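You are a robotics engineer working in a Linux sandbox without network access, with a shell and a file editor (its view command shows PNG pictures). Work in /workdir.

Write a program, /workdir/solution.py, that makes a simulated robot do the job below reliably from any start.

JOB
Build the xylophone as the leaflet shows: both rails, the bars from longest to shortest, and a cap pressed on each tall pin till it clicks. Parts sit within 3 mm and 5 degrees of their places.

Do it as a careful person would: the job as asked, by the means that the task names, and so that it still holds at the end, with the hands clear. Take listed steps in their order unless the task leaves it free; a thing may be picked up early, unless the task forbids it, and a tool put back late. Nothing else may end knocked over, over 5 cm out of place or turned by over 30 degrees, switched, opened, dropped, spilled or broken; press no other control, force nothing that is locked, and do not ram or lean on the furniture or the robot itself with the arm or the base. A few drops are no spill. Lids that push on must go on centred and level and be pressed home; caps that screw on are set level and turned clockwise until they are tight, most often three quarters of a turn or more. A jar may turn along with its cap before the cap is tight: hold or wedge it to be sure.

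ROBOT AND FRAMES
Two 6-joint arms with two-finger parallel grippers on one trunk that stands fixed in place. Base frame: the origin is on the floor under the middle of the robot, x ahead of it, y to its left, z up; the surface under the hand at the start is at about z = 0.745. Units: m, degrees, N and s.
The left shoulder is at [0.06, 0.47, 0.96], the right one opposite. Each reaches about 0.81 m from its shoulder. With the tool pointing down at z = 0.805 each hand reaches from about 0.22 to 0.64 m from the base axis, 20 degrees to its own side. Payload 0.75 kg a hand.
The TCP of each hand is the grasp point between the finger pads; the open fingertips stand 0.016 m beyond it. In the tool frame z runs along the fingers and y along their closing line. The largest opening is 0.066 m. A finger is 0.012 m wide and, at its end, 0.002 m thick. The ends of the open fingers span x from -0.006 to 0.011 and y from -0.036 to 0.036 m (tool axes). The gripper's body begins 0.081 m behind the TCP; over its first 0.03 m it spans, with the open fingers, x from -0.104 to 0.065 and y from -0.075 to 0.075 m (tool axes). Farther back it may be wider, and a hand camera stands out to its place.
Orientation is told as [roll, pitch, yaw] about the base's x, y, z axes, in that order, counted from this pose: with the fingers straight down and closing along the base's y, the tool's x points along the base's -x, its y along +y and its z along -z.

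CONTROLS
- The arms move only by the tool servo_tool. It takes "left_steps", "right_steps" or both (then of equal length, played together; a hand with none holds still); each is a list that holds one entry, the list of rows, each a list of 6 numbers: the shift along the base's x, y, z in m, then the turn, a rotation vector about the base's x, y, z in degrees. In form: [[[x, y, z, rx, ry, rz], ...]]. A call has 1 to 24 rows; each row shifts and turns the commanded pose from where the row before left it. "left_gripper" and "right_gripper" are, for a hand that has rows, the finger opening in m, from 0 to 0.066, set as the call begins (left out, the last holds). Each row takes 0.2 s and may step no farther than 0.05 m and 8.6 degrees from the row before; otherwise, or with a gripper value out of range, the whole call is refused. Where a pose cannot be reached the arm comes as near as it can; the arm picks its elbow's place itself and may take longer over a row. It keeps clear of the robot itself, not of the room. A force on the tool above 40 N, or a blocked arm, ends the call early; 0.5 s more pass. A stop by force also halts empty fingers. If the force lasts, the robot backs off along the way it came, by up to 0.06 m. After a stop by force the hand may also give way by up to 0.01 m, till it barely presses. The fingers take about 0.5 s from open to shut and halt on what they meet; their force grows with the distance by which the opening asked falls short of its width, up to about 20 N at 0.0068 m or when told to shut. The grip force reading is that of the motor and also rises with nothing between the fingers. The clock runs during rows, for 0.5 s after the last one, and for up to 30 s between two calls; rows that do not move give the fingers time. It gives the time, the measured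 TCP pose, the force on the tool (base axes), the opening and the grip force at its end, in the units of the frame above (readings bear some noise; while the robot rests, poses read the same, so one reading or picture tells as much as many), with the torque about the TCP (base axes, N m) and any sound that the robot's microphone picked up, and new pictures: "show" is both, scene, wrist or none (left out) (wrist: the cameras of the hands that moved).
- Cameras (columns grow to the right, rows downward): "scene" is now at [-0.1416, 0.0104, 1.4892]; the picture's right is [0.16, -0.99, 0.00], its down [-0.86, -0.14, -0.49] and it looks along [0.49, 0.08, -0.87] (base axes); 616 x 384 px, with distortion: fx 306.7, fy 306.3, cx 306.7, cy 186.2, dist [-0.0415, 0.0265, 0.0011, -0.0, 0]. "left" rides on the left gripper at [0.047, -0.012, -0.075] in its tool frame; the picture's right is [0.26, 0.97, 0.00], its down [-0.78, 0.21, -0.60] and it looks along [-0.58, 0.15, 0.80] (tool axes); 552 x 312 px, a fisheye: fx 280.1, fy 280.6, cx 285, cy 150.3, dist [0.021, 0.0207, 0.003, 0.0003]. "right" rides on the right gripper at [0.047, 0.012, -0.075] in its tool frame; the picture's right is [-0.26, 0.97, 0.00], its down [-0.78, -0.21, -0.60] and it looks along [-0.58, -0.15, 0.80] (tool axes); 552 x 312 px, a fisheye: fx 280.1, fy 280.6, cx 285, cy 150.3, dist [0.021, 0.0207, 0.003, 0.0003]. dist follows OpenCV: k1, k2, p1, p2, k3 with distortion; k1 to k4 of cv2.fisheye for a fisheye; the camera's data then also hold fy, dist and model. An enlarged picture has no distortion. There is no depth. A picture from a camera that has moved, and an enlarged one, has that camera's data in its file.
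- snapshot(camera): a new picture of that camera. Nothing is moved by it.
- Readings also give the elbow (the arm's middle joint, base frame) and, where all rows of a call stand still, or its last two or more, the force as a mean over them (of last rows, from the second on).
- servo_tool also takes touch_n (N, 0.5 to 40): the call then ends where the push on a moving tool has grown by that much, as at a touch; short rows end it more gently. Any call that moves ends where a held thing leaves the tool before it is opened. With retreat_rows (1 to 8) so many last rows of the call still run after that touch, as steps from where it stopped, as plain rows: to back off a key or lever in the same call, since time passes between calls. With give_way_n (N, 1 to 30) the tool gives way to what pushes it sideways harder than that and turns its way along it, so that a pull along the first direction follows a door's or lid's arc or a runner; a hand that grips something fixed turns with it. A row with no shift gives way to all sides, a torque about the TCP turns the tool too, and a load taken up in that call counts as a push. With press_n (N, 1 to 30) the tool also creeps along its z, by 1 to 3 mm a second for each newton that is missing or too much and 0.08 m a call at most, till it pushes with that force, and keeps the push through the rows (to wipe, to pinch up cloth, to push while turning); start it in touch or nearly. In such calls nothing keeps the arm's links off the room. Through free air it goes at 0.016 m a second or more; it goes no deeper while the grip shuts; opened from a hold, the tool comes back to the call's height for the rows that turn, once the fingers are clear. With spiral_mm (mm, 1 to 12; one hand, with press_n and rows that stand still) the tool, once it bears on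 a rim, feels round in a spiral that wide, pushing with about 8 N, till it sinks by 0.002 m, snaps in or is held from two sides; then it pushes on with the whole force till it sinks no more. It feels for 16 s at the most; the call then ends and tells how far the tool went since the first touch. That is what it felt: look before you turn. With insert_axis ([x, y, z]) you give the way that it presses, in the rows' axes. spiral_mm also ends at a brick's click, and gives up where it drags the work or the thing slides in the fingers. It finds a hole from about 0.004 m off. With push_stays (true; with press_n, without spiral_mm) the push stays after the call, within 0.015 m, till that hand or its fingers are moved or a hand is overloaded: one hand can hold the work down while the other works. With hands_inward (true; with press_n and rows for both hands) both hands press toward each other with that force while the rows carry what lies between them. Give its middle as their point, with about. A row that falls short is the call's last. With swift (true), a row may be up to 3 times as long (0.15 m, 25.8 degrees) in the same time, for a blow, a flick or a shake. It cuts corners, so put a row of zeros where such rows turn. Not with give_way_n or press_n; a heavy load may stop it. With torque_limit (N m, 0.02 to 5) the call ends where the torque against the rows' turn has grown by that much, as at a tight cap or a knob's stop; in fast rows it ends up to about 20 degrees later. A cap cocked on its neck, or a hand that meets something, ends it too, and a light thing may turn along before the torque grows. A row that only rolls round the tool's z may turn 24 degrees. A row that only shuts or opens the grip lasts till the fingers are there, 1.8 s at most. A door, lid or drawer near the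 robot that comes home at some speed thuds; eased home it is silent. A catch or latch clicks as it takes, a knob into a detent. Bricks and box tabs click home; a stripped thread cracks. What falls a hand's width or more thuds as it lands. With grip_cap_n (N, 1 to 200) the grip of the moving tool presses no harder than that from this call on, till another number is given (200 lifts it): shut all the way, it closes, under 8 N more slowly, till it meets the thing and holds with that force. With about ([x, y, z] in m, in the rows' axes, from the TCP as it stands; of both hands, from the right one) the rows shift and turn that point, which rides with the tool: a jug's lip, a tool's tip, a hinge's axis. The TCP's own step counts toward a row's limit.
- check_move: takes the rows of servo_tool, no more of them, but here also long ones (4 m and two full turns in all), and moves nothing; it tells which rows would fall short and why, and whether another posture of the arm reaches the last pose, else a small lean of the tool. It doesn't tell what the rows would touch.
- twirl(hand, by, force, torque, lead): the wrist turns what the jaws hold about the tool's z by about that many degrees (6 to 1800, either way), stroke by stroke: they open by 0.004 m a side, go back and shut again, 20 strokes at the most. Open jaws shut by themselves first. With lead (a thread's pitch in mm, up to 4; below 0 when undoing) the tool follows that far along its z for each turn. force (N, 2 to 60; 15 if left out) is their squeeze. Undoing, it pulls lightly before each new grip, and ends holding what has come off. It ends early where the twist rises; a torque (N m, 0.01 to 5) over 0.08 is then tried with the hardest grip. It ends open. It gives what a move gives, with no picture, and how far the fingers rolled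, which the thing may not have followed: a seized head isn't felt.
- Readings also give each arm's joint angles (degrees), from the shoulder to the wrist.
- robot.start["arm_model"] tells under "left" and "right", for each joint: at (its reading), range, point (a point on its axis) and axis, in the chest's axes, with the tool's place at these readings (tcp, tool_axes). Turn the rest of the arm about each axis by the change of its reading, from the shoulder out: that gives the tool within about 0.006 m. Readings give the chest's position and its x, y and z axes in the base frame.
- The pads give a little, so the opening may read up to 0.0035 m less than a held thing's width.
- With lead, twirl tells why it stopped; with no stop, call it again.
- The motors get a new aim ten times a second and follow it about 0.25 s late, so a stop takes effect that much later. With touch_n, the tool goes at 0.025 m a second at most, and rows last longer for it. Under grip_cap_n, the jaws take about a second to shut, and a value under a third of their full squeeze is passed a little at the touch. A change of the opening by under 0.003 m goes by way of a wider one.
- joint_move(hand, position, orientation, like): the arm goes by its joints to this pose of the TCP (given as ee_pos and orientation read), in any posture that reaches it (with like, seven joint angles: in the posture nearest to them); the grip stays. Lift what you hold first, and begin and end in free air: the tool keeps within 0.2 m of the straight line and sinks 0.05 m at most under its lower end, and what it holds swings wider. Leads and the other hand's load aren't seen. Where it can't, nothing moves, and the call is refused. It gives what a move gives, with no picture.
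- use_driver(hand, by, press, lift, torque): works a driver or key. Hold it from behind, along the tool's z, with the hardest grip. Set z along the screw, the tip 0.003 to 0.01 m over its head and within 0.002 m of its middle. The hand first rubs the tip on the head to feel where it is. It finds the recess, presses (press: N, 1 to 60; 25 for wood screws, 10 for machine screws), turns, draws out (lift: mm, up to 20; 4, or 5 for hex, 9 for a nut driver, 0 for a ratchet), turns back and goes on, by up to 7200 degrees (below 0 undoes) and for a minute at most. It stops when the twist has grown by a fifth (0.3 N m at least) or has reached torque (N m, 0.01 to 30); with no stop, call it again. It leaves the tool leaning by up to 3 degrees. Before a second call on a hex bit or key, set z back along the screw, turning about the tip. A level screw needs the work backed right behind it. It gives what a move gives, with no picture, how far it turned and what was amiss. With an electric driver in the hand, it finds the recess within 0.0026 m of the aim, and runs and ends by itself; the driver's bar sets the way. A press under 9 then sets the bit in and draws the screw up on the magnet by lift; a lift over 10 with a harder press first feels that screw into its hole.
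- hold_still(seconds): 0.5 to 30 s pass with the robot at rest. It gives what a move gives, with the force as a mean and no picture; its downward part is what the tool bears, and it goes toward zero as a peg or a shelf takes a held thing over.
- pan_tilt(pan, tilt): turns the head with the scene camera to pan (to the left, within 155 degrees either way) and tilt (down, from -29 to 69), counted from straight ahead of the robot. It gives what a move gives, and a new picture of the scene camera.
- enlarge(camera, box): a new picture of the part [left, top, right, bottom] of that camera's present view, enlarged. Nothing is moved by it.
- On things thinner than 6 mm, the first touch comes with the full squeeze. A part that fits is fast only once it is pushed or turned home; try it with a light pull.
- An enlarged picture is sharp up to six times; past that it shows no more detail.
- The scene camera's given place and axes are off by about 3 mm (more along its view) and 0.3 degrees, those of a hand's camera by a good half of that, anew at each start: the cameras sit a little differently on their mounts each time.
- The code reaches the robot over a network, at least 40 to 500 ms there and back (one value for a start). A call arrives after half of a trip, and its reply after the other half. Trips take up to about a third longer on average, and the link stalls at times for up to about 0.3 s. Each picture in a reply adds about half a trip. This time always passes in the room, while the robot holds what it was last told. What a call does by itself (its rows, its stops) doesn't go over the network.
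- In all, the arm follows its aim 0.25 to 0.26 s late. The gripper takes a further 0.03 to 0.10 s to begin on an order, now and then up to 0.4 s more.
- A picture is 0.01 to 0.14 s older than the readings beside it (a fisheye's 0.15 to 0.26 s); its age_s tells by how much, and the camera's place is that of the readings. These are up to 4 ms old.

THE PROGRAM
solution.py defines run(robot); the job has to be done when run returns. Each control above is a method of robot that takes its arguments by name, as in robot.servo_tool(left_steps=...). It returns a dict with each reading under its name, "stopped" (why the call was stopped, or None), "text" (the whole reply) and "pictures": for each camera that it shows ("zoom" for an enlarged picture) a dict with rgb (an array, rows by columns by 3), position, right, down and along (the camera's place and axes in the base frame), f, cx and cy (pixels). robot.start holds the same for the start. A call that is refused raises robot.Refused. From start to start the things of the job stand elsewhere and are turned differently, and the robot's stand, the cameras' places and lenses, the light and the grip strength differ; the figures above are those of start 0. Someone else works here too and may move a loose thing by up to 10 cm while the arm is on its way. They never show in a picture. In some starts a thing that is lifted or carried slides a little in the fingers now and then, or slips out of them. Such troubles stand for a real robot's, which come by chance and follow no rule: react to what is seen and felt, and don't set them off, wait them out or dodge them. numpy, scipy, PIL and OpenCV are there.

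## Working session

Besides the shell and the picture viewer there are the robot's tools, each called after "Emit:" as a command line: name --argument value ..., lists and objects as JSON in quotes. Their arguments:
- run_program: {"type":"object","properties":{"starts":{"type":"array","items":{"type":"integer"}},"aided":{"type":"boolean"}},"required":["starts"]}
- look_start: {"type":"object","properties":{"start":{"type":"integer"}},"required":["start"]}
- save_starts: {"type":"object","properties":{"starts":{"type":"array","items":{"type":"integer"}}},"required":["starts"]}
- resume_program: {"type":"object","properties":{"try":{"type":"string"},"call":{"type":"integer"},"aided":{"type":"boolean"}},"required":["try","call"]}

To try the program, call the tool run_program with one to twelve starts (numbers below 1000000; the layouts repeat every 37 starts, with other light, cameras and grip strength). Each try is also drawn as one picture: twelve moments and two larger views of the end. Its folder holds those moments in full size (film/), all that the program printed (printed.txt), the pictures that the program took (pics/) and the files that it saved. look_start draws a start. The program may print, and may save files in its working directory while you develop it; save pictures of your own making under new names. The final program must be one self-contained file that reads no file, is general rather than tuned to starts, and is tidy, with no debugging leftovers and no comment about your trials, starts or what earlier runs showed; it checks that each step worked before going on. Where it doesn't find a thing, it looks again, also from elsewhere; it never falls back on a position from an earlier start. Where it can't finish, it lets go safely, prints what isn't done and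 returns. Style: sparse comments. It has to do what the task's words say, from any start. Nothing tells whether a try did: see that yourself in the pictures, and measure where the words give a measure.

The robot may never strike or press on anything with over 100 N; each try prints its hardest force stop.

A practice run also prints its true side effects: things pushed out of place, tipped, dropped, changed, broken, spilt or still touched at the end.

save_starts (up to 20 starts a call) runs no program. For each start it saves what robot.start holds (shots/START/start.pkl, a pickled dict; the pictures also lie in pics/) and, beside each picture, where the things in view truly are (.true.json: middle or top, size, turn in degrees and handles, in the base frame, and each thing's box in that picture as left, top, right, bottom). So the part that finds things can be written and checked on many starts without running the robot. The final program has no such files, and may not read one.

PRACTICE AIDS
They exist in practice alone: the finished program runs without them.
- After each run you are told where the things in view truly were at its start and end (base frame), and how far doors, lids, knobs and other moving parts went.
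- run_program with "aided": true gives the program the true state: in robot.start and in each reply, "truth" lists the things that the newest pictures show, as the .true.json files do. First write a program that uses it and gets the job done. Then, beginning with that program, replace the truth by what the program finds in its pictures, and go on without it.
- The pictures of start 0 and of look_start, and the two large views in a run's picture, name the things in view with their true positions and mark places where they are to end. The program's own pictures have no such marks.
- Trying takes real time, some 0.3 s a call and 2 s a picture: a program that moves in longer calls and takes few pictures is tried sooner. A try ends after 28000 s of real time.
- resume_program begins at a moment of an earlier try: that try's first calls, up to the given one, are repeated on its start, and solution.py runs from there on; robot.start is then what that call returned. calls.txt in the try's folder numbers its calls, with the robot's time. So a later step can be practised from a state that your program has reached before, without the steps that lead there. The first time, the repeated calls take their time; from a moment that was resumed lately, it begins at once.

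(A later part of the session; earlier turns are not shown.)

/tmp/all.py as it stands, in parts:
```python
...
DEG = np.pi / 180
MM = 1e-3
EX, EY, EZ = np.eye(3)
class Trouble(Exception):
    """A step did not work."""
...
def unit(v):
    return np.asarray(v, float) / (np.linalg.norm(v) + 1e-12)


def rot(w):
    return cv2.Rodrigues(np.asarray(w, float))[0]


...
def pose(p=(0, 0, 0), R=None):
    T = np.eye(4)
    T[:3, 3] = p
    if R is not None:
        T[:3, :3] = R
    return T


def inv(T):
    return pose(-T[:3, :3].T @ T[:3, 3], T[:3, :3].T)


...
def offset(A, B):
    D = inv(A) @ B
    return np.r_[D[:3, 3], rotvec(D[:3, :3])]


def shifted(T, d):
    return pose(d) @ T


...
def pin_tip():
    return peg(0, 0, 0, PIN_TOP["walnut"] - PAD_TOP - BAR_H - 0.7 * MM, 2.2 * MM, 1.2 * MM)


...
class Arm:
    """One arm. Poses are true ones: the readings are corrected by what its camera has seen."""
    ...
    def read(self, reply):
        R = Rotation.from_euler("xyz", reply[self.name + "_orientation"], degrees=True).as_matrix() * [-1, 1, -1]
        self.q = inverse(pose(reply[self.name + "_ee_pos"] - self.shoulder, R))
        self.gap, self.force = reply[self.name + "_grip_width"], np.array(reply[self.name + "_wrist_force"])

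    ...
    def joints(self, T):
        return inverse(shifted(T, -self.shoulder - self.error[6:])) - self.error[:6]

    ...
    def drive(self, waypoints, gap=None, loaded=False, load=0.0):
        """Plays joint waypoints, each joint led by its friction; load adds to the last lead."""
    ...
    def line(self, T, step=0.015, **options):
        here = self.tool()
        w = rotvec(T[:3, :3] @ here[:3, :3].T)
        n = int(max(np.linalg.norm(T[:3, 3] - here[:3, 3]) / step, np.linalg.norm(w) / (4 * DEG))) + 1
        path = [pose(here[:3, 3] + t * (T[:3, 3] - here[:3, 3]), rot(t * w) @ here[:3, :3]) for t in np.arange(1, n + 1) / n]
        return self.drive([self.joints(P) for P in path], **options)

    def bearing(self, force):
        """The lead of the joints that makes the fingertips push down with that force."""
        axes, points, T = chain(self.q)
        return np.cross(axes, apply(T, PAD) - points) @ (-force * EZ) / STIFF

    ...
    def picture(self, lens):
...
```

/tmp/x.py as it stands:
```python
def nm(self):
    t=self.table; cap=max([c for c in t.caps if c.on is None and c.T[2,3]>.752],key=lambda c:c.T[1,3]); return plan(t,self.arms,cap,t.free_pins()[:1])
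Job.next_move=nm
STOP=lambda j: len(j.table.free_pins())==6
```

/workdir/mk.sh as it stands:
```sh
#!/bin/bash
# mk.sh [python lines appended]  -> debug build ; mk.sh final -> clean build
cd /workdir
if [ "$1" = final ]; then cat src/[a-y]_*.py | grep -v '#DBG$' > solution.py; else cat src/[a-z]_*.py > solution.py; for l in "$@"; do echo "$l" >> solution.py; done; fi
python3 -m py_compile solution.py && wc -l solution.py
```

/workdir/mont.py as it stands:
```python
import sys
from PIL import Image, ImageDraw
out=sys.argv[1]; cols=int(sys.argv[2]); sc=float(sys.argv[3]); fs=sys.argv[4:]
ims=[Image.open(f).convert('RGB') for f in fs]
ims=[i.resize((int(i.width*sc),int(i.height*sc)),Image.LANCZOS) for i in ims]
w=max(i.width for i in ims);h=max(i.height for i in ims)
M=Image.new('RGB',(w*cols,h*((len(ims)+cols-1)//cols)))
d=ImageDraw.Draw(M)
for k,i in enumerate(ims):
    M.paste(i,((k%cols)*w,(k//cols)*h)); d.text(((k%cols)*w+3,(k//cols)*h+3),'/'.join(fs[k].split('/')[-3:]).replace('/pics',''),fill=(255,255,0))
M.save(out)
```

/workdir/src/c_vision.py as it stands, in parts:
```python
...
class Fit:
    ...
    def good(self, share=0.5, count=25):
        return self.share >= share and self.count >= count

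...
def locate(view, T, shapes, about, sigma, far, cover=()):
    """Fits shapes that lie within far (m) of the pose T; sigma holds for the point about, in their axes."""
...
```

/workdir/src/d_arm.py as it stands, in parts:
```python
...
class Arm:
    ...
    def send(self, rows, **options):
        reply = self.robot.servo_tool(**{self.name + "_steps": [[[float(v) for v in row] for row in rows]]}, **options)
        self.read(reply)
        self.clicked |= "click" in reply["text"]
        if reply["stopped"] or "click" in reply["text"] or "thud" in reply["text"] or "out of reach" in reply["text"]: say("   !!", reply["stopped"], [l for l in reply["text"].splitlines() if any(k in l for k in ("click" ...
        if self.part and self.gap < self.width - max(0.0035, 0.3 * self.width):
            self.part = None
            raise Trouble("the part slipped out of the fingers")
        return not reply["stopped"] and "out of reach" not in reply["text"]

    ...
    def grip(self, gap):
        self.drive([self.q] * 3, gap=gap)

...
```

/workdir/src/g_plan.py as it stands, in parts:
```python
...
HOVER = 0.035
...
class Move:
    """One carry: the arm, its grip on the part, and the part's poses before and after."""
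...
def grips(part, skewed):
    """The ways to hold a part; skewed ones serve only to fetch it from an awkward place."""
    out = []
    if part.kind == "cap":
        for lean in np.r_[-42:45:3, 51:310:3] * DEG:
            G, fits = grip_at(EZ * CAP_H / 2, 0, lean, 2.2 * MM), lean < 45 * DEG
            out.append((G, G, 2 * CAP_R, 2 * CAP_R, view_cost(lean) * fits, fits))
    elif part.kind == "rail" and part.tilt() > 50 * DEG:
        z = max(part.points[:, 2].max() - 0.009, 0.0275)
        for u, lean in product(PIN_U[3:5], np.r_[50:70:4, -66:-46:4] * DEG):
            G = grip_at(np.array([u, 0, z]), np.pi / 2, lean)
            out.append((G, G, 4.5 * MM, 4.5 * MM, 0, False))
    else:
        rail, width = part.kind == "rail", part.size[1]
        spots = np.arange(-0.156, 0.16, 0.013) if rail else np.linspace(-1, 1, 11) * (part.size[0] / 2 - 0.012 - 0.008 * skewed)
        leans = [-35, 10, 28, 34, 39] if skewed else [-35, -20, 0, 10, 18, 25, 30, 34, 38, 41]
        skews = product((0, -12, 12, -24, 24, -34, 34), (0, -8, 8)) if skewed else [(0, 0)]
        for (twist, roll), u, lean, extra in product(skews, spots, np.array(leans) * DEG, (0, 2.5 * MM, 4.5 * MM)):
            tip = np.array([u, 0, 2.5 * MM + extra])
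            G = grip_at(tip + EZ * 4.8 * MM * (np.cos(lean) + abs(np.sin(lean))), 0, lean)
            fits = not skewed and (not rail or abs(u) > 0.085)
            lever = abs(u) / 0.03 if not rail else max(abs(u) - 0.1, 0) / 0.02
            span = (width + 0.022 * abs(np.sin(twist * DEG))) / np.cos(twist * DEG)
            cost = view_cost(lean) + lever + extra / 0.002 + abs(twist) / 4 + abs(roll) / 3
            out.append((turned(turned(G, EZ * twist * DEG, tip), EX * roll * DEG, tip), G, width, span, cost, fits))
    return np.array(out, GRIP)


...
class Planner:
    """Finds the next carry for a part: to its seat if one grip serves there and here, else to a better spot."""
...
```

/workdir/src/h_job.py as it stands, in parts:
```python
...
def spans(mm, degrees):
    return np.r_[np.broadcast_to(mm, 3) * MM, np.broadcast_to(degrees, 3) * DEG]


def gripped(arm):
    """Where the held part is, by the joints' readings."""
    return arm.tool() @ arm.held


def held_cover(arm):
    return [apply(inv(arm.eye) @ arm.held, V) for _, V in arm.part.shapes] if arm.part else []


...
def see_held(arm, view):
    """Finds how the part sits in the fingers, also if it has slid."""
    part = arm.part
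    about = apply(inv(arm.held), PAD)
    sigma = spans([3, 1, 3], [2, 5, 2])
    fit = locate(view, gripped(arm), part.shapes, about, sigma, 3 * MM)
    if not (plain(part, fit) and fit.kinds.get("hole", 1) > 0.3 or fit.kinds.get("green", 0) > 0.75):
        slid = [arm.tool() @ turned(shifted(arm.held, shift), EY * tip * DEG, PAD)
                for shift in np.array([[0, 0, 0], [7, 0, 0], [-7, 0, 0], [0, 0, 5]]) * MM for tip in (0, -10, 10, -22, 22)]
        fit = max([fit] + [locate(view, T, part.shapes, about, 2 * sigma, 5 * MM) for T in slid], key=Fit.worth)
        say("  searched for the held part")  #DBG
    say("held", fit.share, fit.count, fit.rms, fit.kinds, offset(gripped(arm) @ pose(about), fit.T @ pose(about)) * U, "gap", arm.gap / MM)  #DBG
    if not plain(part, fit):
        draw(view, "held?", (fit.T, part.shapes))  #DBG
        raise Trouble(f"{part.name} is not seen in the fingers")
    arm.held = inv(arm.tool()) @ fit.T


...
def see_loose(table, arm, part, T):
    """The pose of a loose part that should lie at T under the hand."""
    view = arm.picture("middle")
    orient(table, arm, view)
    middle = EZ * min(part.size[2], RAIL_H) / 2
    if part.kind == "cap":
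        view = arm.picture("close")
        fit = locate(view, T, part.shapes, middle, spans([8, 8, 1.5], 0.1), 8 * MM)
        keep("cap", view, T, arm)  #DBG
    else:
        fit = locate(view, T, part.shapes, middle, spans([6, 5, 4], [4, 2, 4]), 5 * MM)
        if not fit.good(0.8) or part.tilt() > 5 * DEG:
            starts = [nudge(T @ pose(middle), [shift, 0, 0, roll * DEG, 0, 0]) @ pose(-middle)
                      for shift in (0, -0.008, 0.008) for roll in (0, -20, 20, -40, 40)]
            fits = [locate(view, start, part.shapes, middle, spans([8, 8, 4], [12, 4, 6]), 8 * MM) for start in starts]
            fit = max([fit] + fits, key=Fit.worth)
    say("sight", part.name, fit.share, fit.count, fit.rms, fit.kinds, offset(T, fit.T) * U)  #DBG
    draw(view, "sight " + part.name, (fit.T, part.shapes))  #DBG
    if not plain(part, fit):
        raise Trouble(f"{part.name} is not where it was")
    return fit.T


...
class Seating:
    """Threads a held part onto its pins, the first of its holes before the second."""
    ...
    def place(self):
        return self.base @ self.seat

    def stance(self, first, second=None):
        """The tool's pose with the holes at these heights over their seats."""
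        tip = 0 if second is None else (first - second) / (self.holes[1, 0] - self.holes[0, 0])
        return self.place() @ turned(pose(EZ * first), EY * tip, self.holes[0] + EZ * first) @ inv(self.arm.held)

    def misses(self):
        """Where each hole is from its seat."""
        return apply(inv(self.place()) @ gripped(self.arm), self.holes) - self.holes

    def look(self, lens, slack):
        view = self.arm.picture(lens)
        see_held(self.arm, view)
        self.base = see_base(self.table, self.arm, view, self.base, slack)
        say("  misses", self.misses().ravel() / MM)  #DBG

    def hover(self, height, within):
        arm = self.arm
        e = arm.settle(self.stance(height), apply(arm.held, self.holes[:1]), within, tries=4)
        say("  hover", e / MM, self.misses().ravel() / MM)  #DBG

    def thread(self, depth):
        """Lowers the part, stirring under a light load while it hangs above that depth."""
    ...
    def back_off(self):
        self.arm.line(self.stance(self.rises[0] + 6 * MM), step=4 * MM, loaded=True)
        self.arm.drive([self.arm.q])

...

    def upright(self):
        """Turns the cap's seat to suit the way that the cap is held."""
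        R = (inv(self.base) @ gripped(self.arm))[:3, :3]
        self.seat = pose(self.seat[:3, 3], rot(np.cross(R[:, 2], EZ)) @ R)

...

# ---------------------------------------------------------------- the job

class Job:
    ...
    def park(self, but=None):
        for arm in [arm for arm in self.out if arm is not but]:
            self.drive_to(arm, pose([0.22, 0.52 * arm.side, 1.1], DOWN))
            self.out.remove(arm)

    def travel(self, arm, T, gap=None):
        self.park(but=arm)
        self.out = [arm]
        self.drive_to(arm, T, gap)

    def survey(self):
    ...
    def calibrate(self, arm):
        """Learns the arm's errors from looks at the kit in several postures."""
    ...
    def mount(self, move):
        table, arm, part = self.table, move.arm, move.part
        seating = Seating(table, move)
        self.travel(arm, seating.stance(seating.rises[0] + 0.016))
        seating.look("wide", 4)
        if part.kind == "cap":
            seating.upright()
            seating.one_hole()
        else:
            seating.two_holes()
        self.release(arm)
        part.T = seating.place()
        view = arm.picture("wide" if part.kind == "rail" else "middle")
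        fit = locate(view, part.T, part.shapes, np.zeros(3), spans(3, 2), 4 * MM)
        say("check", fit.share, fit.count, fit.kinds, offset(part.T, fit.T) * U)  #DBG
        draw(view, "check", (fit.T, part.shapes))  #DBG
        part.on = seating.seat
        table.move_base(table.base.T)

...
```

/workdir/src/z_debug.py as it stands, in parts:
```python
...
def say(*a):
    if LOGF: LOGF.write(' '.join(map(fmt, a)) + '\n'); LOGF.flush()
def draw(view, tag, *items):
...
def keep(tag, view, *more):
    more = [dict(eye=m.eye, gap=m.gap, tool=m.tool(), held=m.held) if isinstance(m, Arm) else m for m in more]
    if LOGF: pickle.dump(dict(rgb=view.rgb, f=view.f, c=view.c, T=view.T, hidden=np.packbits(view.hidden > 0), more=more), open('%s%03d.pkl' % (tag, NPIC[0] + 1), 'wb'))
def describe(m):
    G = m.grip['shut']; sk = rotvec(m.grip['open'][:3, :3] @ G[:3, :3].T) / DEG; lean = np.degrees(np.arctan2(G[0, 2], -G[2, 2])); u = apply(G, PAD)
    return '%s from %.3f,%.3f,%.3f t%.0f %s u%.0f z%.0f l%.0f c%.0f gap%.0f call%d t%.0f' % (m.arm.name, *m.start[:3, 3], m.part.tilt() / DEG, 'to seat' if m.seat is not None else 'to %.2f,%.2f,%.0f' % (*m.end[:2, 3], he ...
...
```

View /tmp/m.png

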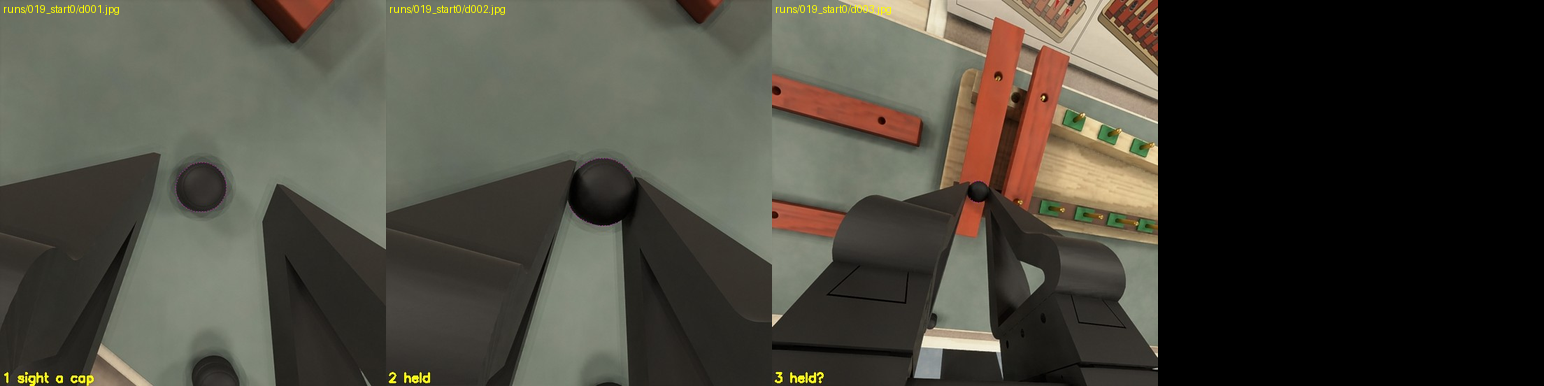

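```bash
cd /workdir; python3 - <<'E'
p='/workdir/src/h_job.py'; s=open(p).read()
a=s.index('    def upright(self'); b=s.index('# ---------------------------------------------------------------- the job')
s=s[:a]+'''    def beside(self):
        """The tool's pose from which its camera sees the pin past the cap."""
        T = self.stance(self.rises[0] + 5 * MM)
        return shifted(T, -0.014 * unit(np.cross(T[:3, 1], EZ)) * np.sign(np.cross(T[:3, 1], EZ) @ (T[:3, :3] @ -EX)))

    def see_pin(self):
        arm, view = self.arm, self.arm.picture("close")
        see_held(arm, view)
        R = (inv(self.base) @ gripped(arm))[:3, :3]
        self.seat = pose(self.seat[:3, 3], rot(np.cross(R[:, 2], EZ)) @ R)
        fit = locate(view, self.place(), [("brass", pin_tip())], 0.005 * EZ, spans([2, 2, 0.1], 0.1), 2 * MM, held_cover(arm))
        say("  pin", fit.share, fit.count, fit.rms, offset(self.place(), fit.T) * U)  #DBG
        draw(view, "pin", (fit.T, [("brass", pin_tip())]), (gripped(arm), self.part.shapes))  #DBG
        keep("pin", view, self.place(), arm)  #DBG
        if fit.good(0.5, 8):
            self.base = shifted(self.base, fit.T[:3, 3] - self.place()[:3, 3])

    def one_hole(self):
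        arm, rise = self.arm, self.rises[0]
        for attempt in range(4):
            self.see_pin()
            self.hover(rise + 3 * MM, 0.9 * MM)
            self.hover(rise + 2 * MM, 0.6 * MM)
            arm.clicked = False
            self.thread(4 * MM)
            draw(arm.picture("close"), "threaded", (gripped(arm), self.part.shapes))  #DBG
            for force in (4, 8, 12, 16, 20, 25):
                if arm.clicked:
                    break
                arm.drive([arm.joints(self.stance(0))] * 2, loaded=True, load=arm.bearing(force))
                say("  press", force, self.misses().ravel() / MM, arm.force)  #DBG
            draw(arm.picture("close"), "pressed", (gripped(arm), self.part.shapes))  #DBG
            arm.drive([arm.q] * 2, loaded=True)
            say("  eased", self.misses().ravel() / MM)  #DBG
            if arm.clicked:
                return
            self.back_off()
            arm.line(self.beside())
        raise Trouble("a cap does not click home")


'''+s[b:]
s=s.replace('''        view = self.arm.picture(lens)
        see_held(self.arm, view)
''','''        view = self.arm.picture(lens)
        if self.part.kind != "cap":
            see_held(self.arm, view)
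''')
s=s.replace('''        self.travel(arm, seating.stance(seating.rises[0] + 0.016))
        seating.look("wide", 4)
        if part.kind == "cap":
            seating.upright()
            seating.one_hole()
        else:
''','''        if part.kind == "cap":
            self.travel(arm, shifted(seating.beside(), EZ * 0.006))
            seating.look("middle", 4)
            seating.one_hole()
        else:
            self.travel(arm, seating.stance(seating.rises[0] + 0.016))
            seating.look("wide", 4)
''')
s=s.replace('''    sigma = spans([3, 1, 3], [2, 5, 2])
''','''    sigma = spans([2, 2, 0.4], 0.5) if part.kind == "cap" else spans([3, 1, 3], [2, 5, 2])
''')
s=s.replace('''        return shifted(T, -0.014 * unit(np.cross(T[:3, 1], EZ)) * np.sign(np.cross(T[:3, 1], EZ) @ (T[:3, :3] @ -EX)))''','''        return shifted(T, 0.014 * unit(T[:3, 0] * [1, 1, 0]))''')
open(p,'w').write(s)
E
./mk.sh "$(cat /tmp/x.py)" "RESUME='/workdir/runs/017_start0/state0191.gz'"
```

```text
1693 solution.py
```

Emit:
resume_program --try "runs/017_start0" --call 191

```text
start 0: the program ran to its end; ended at 399 s after 98 calls; force stops 0; side effects: xy cap0 is still touched; picture: runs/020_start0/film.png
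truly, at the start (base frame, m): xylophone base middle [0.535, -0.02, 0.772], turned -90.0 degrees; walnut pin rail middle [0.365, -0.02, 0.776], turned -90.0 degrees; maple pin rail middle [0.418, -0.02, 0.771], turned -90.0 degrees; longest padauk bar middle [0.62, 0.287, 0.762], turned 65.0 degrees; second padauk bar middle [0.481, 0.276, 0.762], turned -90.0 degrees; third padauk bar middle [0.538, 0.273, 0.762], turned -90.0 degrees; fourth padauk bar middle [0.424, 0.269, 0.762], turned -90.0 degrees; fifth padauk bar middle [0.573, -0.36, 0.762], turned 79.0 degrees; sixth padauk bar middle [0.393, -0.408, 0.762], turned -12.0 degrees; seventh padauk bar middle [0.667, -0.332, 0.758], turned 122.0 degrees; shortest padauk bar middle [0.481, -0.294, 0.762], turned -90.0 degrees; pin cap middle [0.36, 0.184, 0.763], turned -157.0 degrees; pin cap middle [0.306, 0.03, 0.763], turned 110.0 degrees; pin cap middle [0.319, 0.14, 0.763], turned 66.0 degrees; pin cap middle [0.421, 0.389, 0.752], turned -180.0 degrees; pin cap middle [0.326, -0.05, 0.763], turned -55.0 degrees
truly, at the end (base frame, m): xylophone base middle [0.536, -0.019, 0.772], turned -90.0 degrees; walnut pin rail middle [0.495, -0.018, 0.794], turned -87.0 degrees; maple pin rail middle [0.577, -0.019, 0.789], turned -93.0 degrees; longest padauk bar middle [0.536, 0.129, 0.8], turned 0.0 degrees; second padauk bar middle [0.536, 0.086, 0.8], turned 0.0 degrees; third padauk bar middle [0.538, 0.273, 0.762], turned -90.0 degrees; fourth padauk bar middle [0.424, 0.269, 0.762], turned -90.0 degrees; fifth padauk bar middle [0.573, -0.36, 0.762], turned 79.0 degrees; sixth padauk bar middle [0.393, -0.408, 0.762], turned -11.0 degrees; seventh padauk bar middle [0.667, -0.332, 0.758], turned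 122.0 degrees; shortest padauk bar middle [0.481, -0.294, 0.762], turned -90.0 degrees; pin cap middle [0.501, 0.131, 0.827], turned 165.0 degrees; pin cap middle [0.306, 0.03, 0.763], turned 110.0 degrees; pin cap middle [0.319, 0.14, 0.763], turned 67.0 degrees; pin cap middle [0.421, 0.389, 0.752], turned -180.0 degrees; pin cap middle [0.326, -0.05, 0.763], turned -55.0 degrees
exit set aside
```

```bash
cd /workdir; cut -c1-150 runs/020_start0/log.txt | grep -v '  pic' | head -90;  python3 mont.py /tmp/m.png 4 0.7 $(ls runs/020_start0/d*.jpg | tail -n +3 | head -12)
```

```text
MOVE a cap left from 0.358,0.181,0.756 t0 to seat u-1 z9 l30 c0 gap26 call191 t0
travel left 9 [0.9 -0.6 3.1 0.3 -0.5 0.1]
orient 0.84 106 [-1.6 0.3 1.8 1.0 -0.1 0.1] True
sight a cap 1.00 46 0.41 bla:1.00 [0.9 -1.2 -0.2 -0.0 -0.0 -0.0]
  at grip 0.81 [-0.4 -0.7 -0.1 0.3 0.0 0.2]
  gripped 12.90 [0.4 -0.6 0.1 0.1 0.2 0.5]
held 0.97 33 0.51 bla:0.97 [0.6 -0.1 -0.0 -0.0 -0.1 0.0] gap 12.90
travel left 10 [-1.2 -1.4 -0.2 0.4 -0.0 0.3]
base 0.78 164 0.60 bra:0.84 gre:0.91 hol:1.00 map:0.09 wal:0.86 woo:0.97 [-0.1 -0.2 0.0 0.0 -0.0 -0.1] sd [0.3 0.2 0.4 0.2]
  misses [15.3 -1.5 19.4]
held 1.00 33 0.61 bla:1.00 [-0.0 -0.1 -0.1 -0.0 -0.1 0.0] gap 12.90
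  pin 0.65 11 0.46 [-0.1 -0.5 -0.0 -0.0 0.0 0.0]
  hover 0.86 [-0.1 0.8 10.6]
  hover 0.59 [0.0 0.5 10.4]
  thread [0.6 0.2 1.5]
  press 4 [0.6 0.2 1.3] [1.7 -0.7 7.9]
  press 8 [-0.0 0.3 -0.0] [-0.3 -1.0 10.8]
  press 12 [-0.0 0.4 -0.0] [-2.0 3.9 11.6]
  press 16 [-0.1 0.4 -0.1] [3.7 -3.2 16.9]
  press 20 [-0.4 0.4 -0.3] [6.5 -6.8 18.2]
  press 25 [-2.4 0.5 -0.1] [9.1 -6.3 15.0]
  eased [-2.5 0.4 -0.0]
held 0.86 30 0.47 bla:0.86 [0.3 -0.0 -0.0 -0.0 -0.0 0.0] gap 13.20
  pin 1.00 3 0.29 [0.6 -0.5 0.0 -0.0 -0.0 -0.0]
  hover 0.60 [0.5 0.3 11.4]
  hover 1.34 [-0.0 1.3 9.5]
  thread [0.7 -0.3 0.9]
  press 4 [1.2 -0.3 0.5] [2.9 -2.8 7.8]
  press 8 [-0.2 0.2 0.7] [5.3 -5.2 2.5]
  press 12 [0.8 0.0 -0.6] [5.6 -3.6 11.6]
  press 16 [-0.2 0.5 -0.4] [9.9 -7.1 5.8]
  press 20 [0.2 0.7 -0.8] [-2.7 4.3 18.2]
  press 25 [-0.8 0.7 -0.7] [6.4 -3.6 14.2]
  eased [-0.8 0.6 -0.6]
held 0.79 27 0.48 bla:0.79 [0.0 0.0 0.0 -0.0 0.0 -0.0] gap 13.10
  pin 0.07 1 0.03 [-0.0 -0.0 0.0 0.0 -0.0 -0.0]
  hover 0.62 [0.3 -0.5 11.4]
  hover 0.58 [0.3 0.4 10.3]
  thread [2.1 -0.5 6.2]
  stir 0.00 [2.6 -1.7 5.9]
  stir 1.20 [2.6 -2.0 6.2]
  stir 2.00 [2.1 0.1 1.3]
  press 4 [1.9 0.3 1.4] [8.9 -8.3 0.4]
  press 8 [1.3 0.2 0.5] [9.0 -5.6 5.4]
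  press 12 [0.8 0.8 -0.2] [2.1 0.7 11.9]
  press 16 [0.3 1.0 -0.6] [10.2 -8.2 5.9]
  press 20 [0.3 1.0 -0.7] [10.6 -7.9 8.5]
  press 25 [-0.0 1.2 -0.9] [11.4 -8.7 13.4]
  eased [0.2 1.4 -0.3]
held 1.00 36 0.48 bla:1.00 [0.0 -0.1 0.0 -0.0 0.0 0.0] gap 13.10
  pin 0.11 2 0.11 [-0.2 0.4 -0.0 0.0 0.0 -0.0]
  hover 0.71 [-0.6 0.3 10.6]
  hover 0.50 [-0.1 -0.3 10.7]
  thread [2.1 1.3 5.7]
  stir 0.00 [0.6 0.8 1.2]
  press 4 [0.6 1.3 0.1] [3.9 -4.3 7.3]
  press 8 [0.4 1.2 0.1] [1.1 0.9 8.7]
  press 12 [-0.4 1.5 0.1] [9.9 -8.2 5.5]
  press 16 [0.1 1.1 -0.7] [1.1 1.1 13.9]
  press 20 [-0.2 1.0 -0.7] [8.9 -6.1 7.9]
  press 25 [-1.0 1.4 -0.9] [11.4 -10.0 12.9]
  eased [-1.7 1.4 -0.6]
TROUBLE a cap does not click home
EXIT set aside
END calls 289 clock 399.10 real 248.90 cpu 4.74
```

View /tmp/m.png

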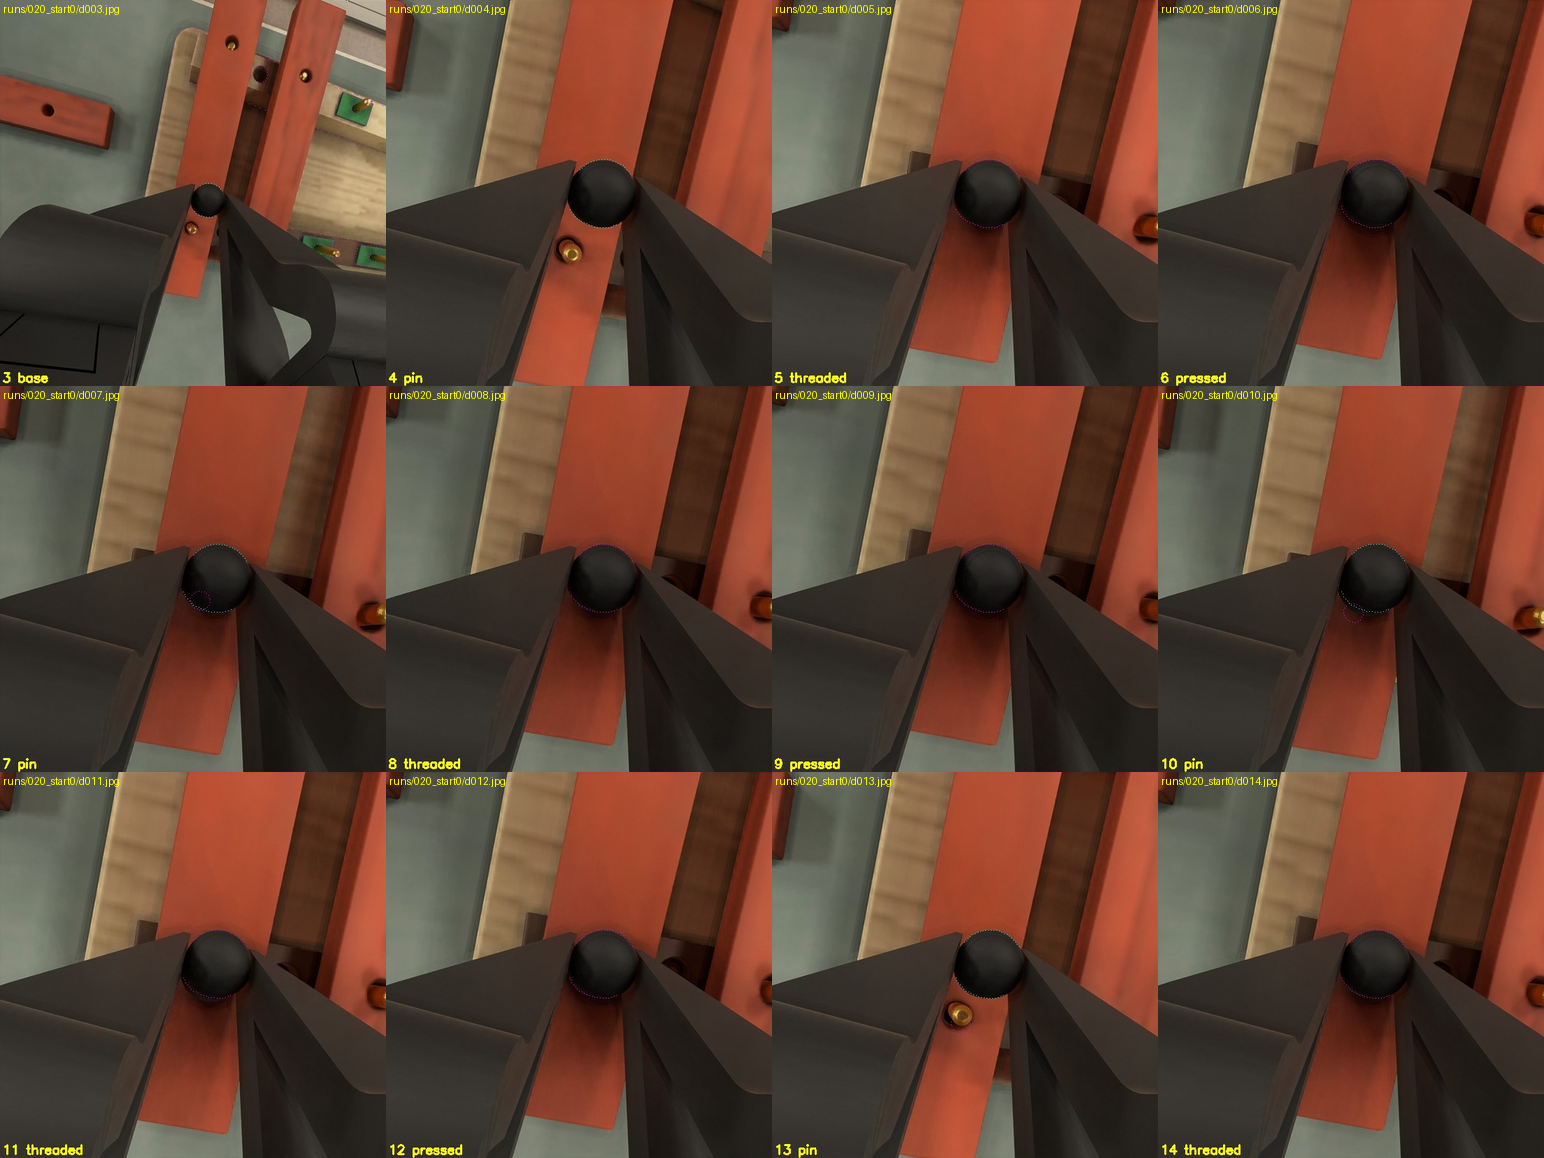

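```bash
cd /workdir; grep -i -E 'click|sound|snap|heard' runs/020_start0/calls.txt runs/020_start0/printed.txt | head; cat >> /tmp/x.py <<'E'
_s=Arm.send
def snd(self,rows,**o):
    r=self.robot; 
    class W:
        def servo_tool(s,**k):
            rep=r.servo_tool(**k); say('TXT',[l for l in rep['text'].splitlines() if not l.startswith(('left_','right_','chest','head','clock'))],[k for k in rep if not k.startswith(('left','right'))], 'q',self.q/DEG); return rep
    self.robot=W()
    try: return _s(self,rows,**o)
    finally: self.robot=r
Arm.send=snd
def bo(self): raise SystemExit('bo')
Seating.back_off=bo
E
./mk.sh "$(cat /tmp/x.py)" "RESUME='/workdir/runs/017_start0/state0191.gz'"
```

```text
1705 solution.py
```

Emit:
resume_program --try "runs/017_start0" --call 191

```text
start 0: the program ran to its end; ended at 334 s after 28 calls; force stops 0; side effects: xy bar0 is still touched; xy cap0 is still touched; picture: runs/021_start0/film.png
truly, at the start (base frame, m): xylophone base middle [0.535, -0.02, 0.772], turned -90.0 degrees; walnut pin rail middle [0.365, -0.02, 0.776], turned -90.0 degrees; maple pin rail middle [0.418, -0.02, 0.771], turned -90.0 degrees; longest padauk bar middle [0.62, 0.287, 0.762], turned 65.0 degrees; second padauk bar middle [0.481, 0.276, 0.762], turned -90.0 degrees; third padauk bar middle [0.538, 0.273, 0.762], turned -90.0 degrees; fourth padauk bar middle [0.424, 0.269, 0.762], turned -90.0 degrees; fifth padauk bar middle [0.573, -0.36, 0.762], turned 79.0 degrees; sixth padauk bar middle [0.393, -0.408, 0.762], turned -12.0 degrees; seventh padauk bar middle [0.667, -0.332, 0.758], turned 122.0 degrees; shortest padauk bar middle [0.481, -0.294, 0.762], turned -90.0 degrees; pin cap middle [0.36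, 0.184, 0.763], turned -157.0 degrees; pin cap middle [0.306, 0.03, 0.763], turned 110.0 degrees; pin cap middle [0.319, 0.14, 0.763], turned 66.0 degrees; pin cap middle [0.421, 0.389, 0.752], turned -180.0 degrees; pin cap middle [0.326, -0.05, 0.763], turned -55.0 degrees
truly, at the end (base frame, m): xylophone base middle [0.535, -0.02, 0.772], turned -90.0 degrees; walnut pin rail middle [0.493, -0.019, 0.794], turned -87.0 degrees; maple pin rail middle [0.577, -0.019, 0.789], turned -93.0 degrees; longest padauk bar middle [0.534, 0.128, 0.801], turned 0.0 degrees; second padauk bar middle [0.535, 0.086, 0.8], turned -1.0 degrees; third padauk bar middle [0.538, 0.273, 0.762], turned -90.0 degrees; fourth padauk bar middle [0.424, 0.269, 0.762], turned -90.0 degrees; fifth padauk bar middle [0.573, -0.36, 0.762], turned 79.0 degrees; sixth padauk bar middle [0.393, -0.408, 0.762], turned -11.0 degrees; seventh padauk bar middle [0.667, -0.332, 0.758], turned 122.0 degrees; shortest padauk bar middle [0.481, -0.294, 0.762], turned -90.0 degrees; pin cap middle [0.485, 0.128, 0.814], turned 170.0 degrees; pin cap middle [0.306, 0.03, 0.763], turned 110.0 degrees; pin cap middle [0.319, 0.14, 0.763], turned 67.0 degrees; pin cap middle [0.421, 0.389, 0.752], turned -180.0 degrees; pin cap middle [0.326, -0.05, 0.763], turned -55.0 degrees
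exit bo
```

```bash
cd /workdir; cut -c1-330 runs/021_start0/log.txt | grep -v '  pic' | tail -22
```

```text
TXT ["left joints allow a turn about the tool's z of: [60.0, -280.0]"] ['stopped', 'text', 'clock', 'chest position', 'chest axes', 'head pan, tilt', 'pictures'] q [-46.6 33.8 90.3 33.5 39.7 107.8]
  hover 0.67 [-0.5 0.1 10.2]
  hover 0.55 [-0.5 0.1 10.2]
TXT ["left joints allow a turn about the tool's z of: [70.0, -280.0]"] ['stopped', 'text', 'clock', 'chest position', 'chest axes', 'head pan, tilt', 'pictures'] q [-46.6 33.8 90.6 33.3 39.1 108.2]
  thread [0.1 0.9 1.1]
TXT ["left joints allow a turn about the tool's z of: [70.0, -280.0]"] ['stopped', 'text', 'clock', 'chest position', 'chest axes', 'head pan, tilt', 'pictures'] q [-46.5 34.8 90.8 34.2 38.2 107.0]
  press 4 [0.0 1.0 0.6] [-4.4 6.3 5.7]
TXT ["left joints allow a turn about the tool's z of: [70.0, -280.0]"] ['stopped', 'text', 'clock', 'chest position', 'chest axes', 'head pan, tilt', 'pictures'] q [-46.5 35.0 90.7 34.3 38.4 106.7]
  press 8 [0.5 0.7 0.4] [-2.6 3.5 9.8]
TXT ["left joints allow a turn about the tool's z of: [70.0, -280.0]"] ['stopped', 'text', 'clock', 'chest position', 'chest axes', 'head pan, tilt', 'pictures'] q [-46.6 35.1 90.4 34.3 38.5 106.6]
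  press 12 [-0.8 0.6 0.9] [8.0 -7.1 6.0]
TXT ["left joints allow a turn about the tool's z of: [60.0, -280.0]", 'heard: snap'] ['stopped', 'text', 'clock', 'chest position', 'chest axes', 'head pan, tilt', 'heard', 'pictures'] q [-46.6 34.8 90.9 34.4 38.3 106.3]
  press 16 [-0.0 0.6 -0.6] [-1.4 1.8 13.5]
TXT ["left joints allow a turn about the tool's z of: [70.0, -280.0]"] ['stopped', 'text', 'clock', 'chest position', 'chest axes', 'head pan, tilt', 'pictures'] q [-46.6 35.1 90.6 34.4 38.3 106.6]
  press 20 [-1.3 0.5 -0.4] [8.9 -7.2 11.3]
TXT ["left joints allow a turn about the tool's z of: [60.0, -280.0]"] ['stopped', 'text', 'clock', 'chest position', 'chest axes', 'head pan, tilt', 'pictures'] q [-46.6 34.9 91.0 34.3 38.0 105.9]
  press 25 [-1.7 0.7 -1.0] [3.2 -1.0 20.1]
TXT ["left joints allow a turn about the tool's z of: [60.0, -280.0]"] ['stopped', 'text', 'clock', 'chest position', 'chest axes', 'head pan, tilt', 'pictures'] q [-46.7 35.1 90.5 33.9 38.7 106.9]
TXT ["left joints allow a turn about the tool's z of: [60.0, -280.0]"] ['stopped', 'text', 'clock', 'chest position', 'chest axes', 'head pan, tilt', 'pictures'] q [-46.7 35.1 90.5 33.9 38.7 106.9]
  eased [-1.9 0.6 -0.7]
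EXIT bo
END calls 219 clock 334.30 real 50.45 cpu 3.01
```

```bash
cd /workdir; python3 - <<'E'
p='/workdir/src/d_arm.py'; s=open(p).read()
a=s.index('        self.clicked |= '); b=s.index('        if self.part and self.gap <')
s=s[:a]+'''        self.clicked |= any(word in str(reply.get("heard")) for word in ("snap", "click"))
        if reply["stopped"] or reply.get("heard") or "out of reach" in reply["text"]: say("   !!", reply["stopped"], reply.get("heard"), [l[:90] for l in reply["text"].splitlines() if "out of reach" in l])  #DBG
'''+s[b:]
open(p,'w').write(s)
E
sed -i 's/grip_at(EZ \* CAP_H \/ 2, 0, lean, 2.2 \* MM), lean < 45 \* DEG/grip_at(EZ * CAP_H \/ 2, 0, lean, (3.2 if lean < 45 * DEG else 2.2) * MM), lean < 45 * DEG/' src/g_plan.py
cat > /tmp/y.py <<'E'
def bd(self):
    self.survey(); t=self.table; todo=[]
    for cap in t.caps:
        p=Planner(t,self.arms,cap); o=[(v[1][0],a,v) for a,v in p.here.items()]
        if not o: say('NONE',cap.T[:3,3]*1000); continue
        c,a,(g,cost,st,gaps)=min(o,key=lambda x:x[0]); todo.append((a.name,-cap.T[1,3],a,cap,Move(a,cap,g[0],gaps[0],st[0],st[0],c)))
    for _,_,a,cap,m in sorted(todo,key=lambda x:x[:2]):
        try:
            if a not in self.calibrated: self.calibrate(a)
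            say('MOVE',describe(m)); self.travel(a,shifted(m.start@m.grip['open'],EZ*HOVER),m.gap); T=see_loose(t,a,cap,m.start)
        except Trouble as e: say('TROUBLE',e)
    self.park()
Job.build=bd
E
./mk.sh "$(cat /tmp/y.py)"
```

```text
1701 solution.py
```

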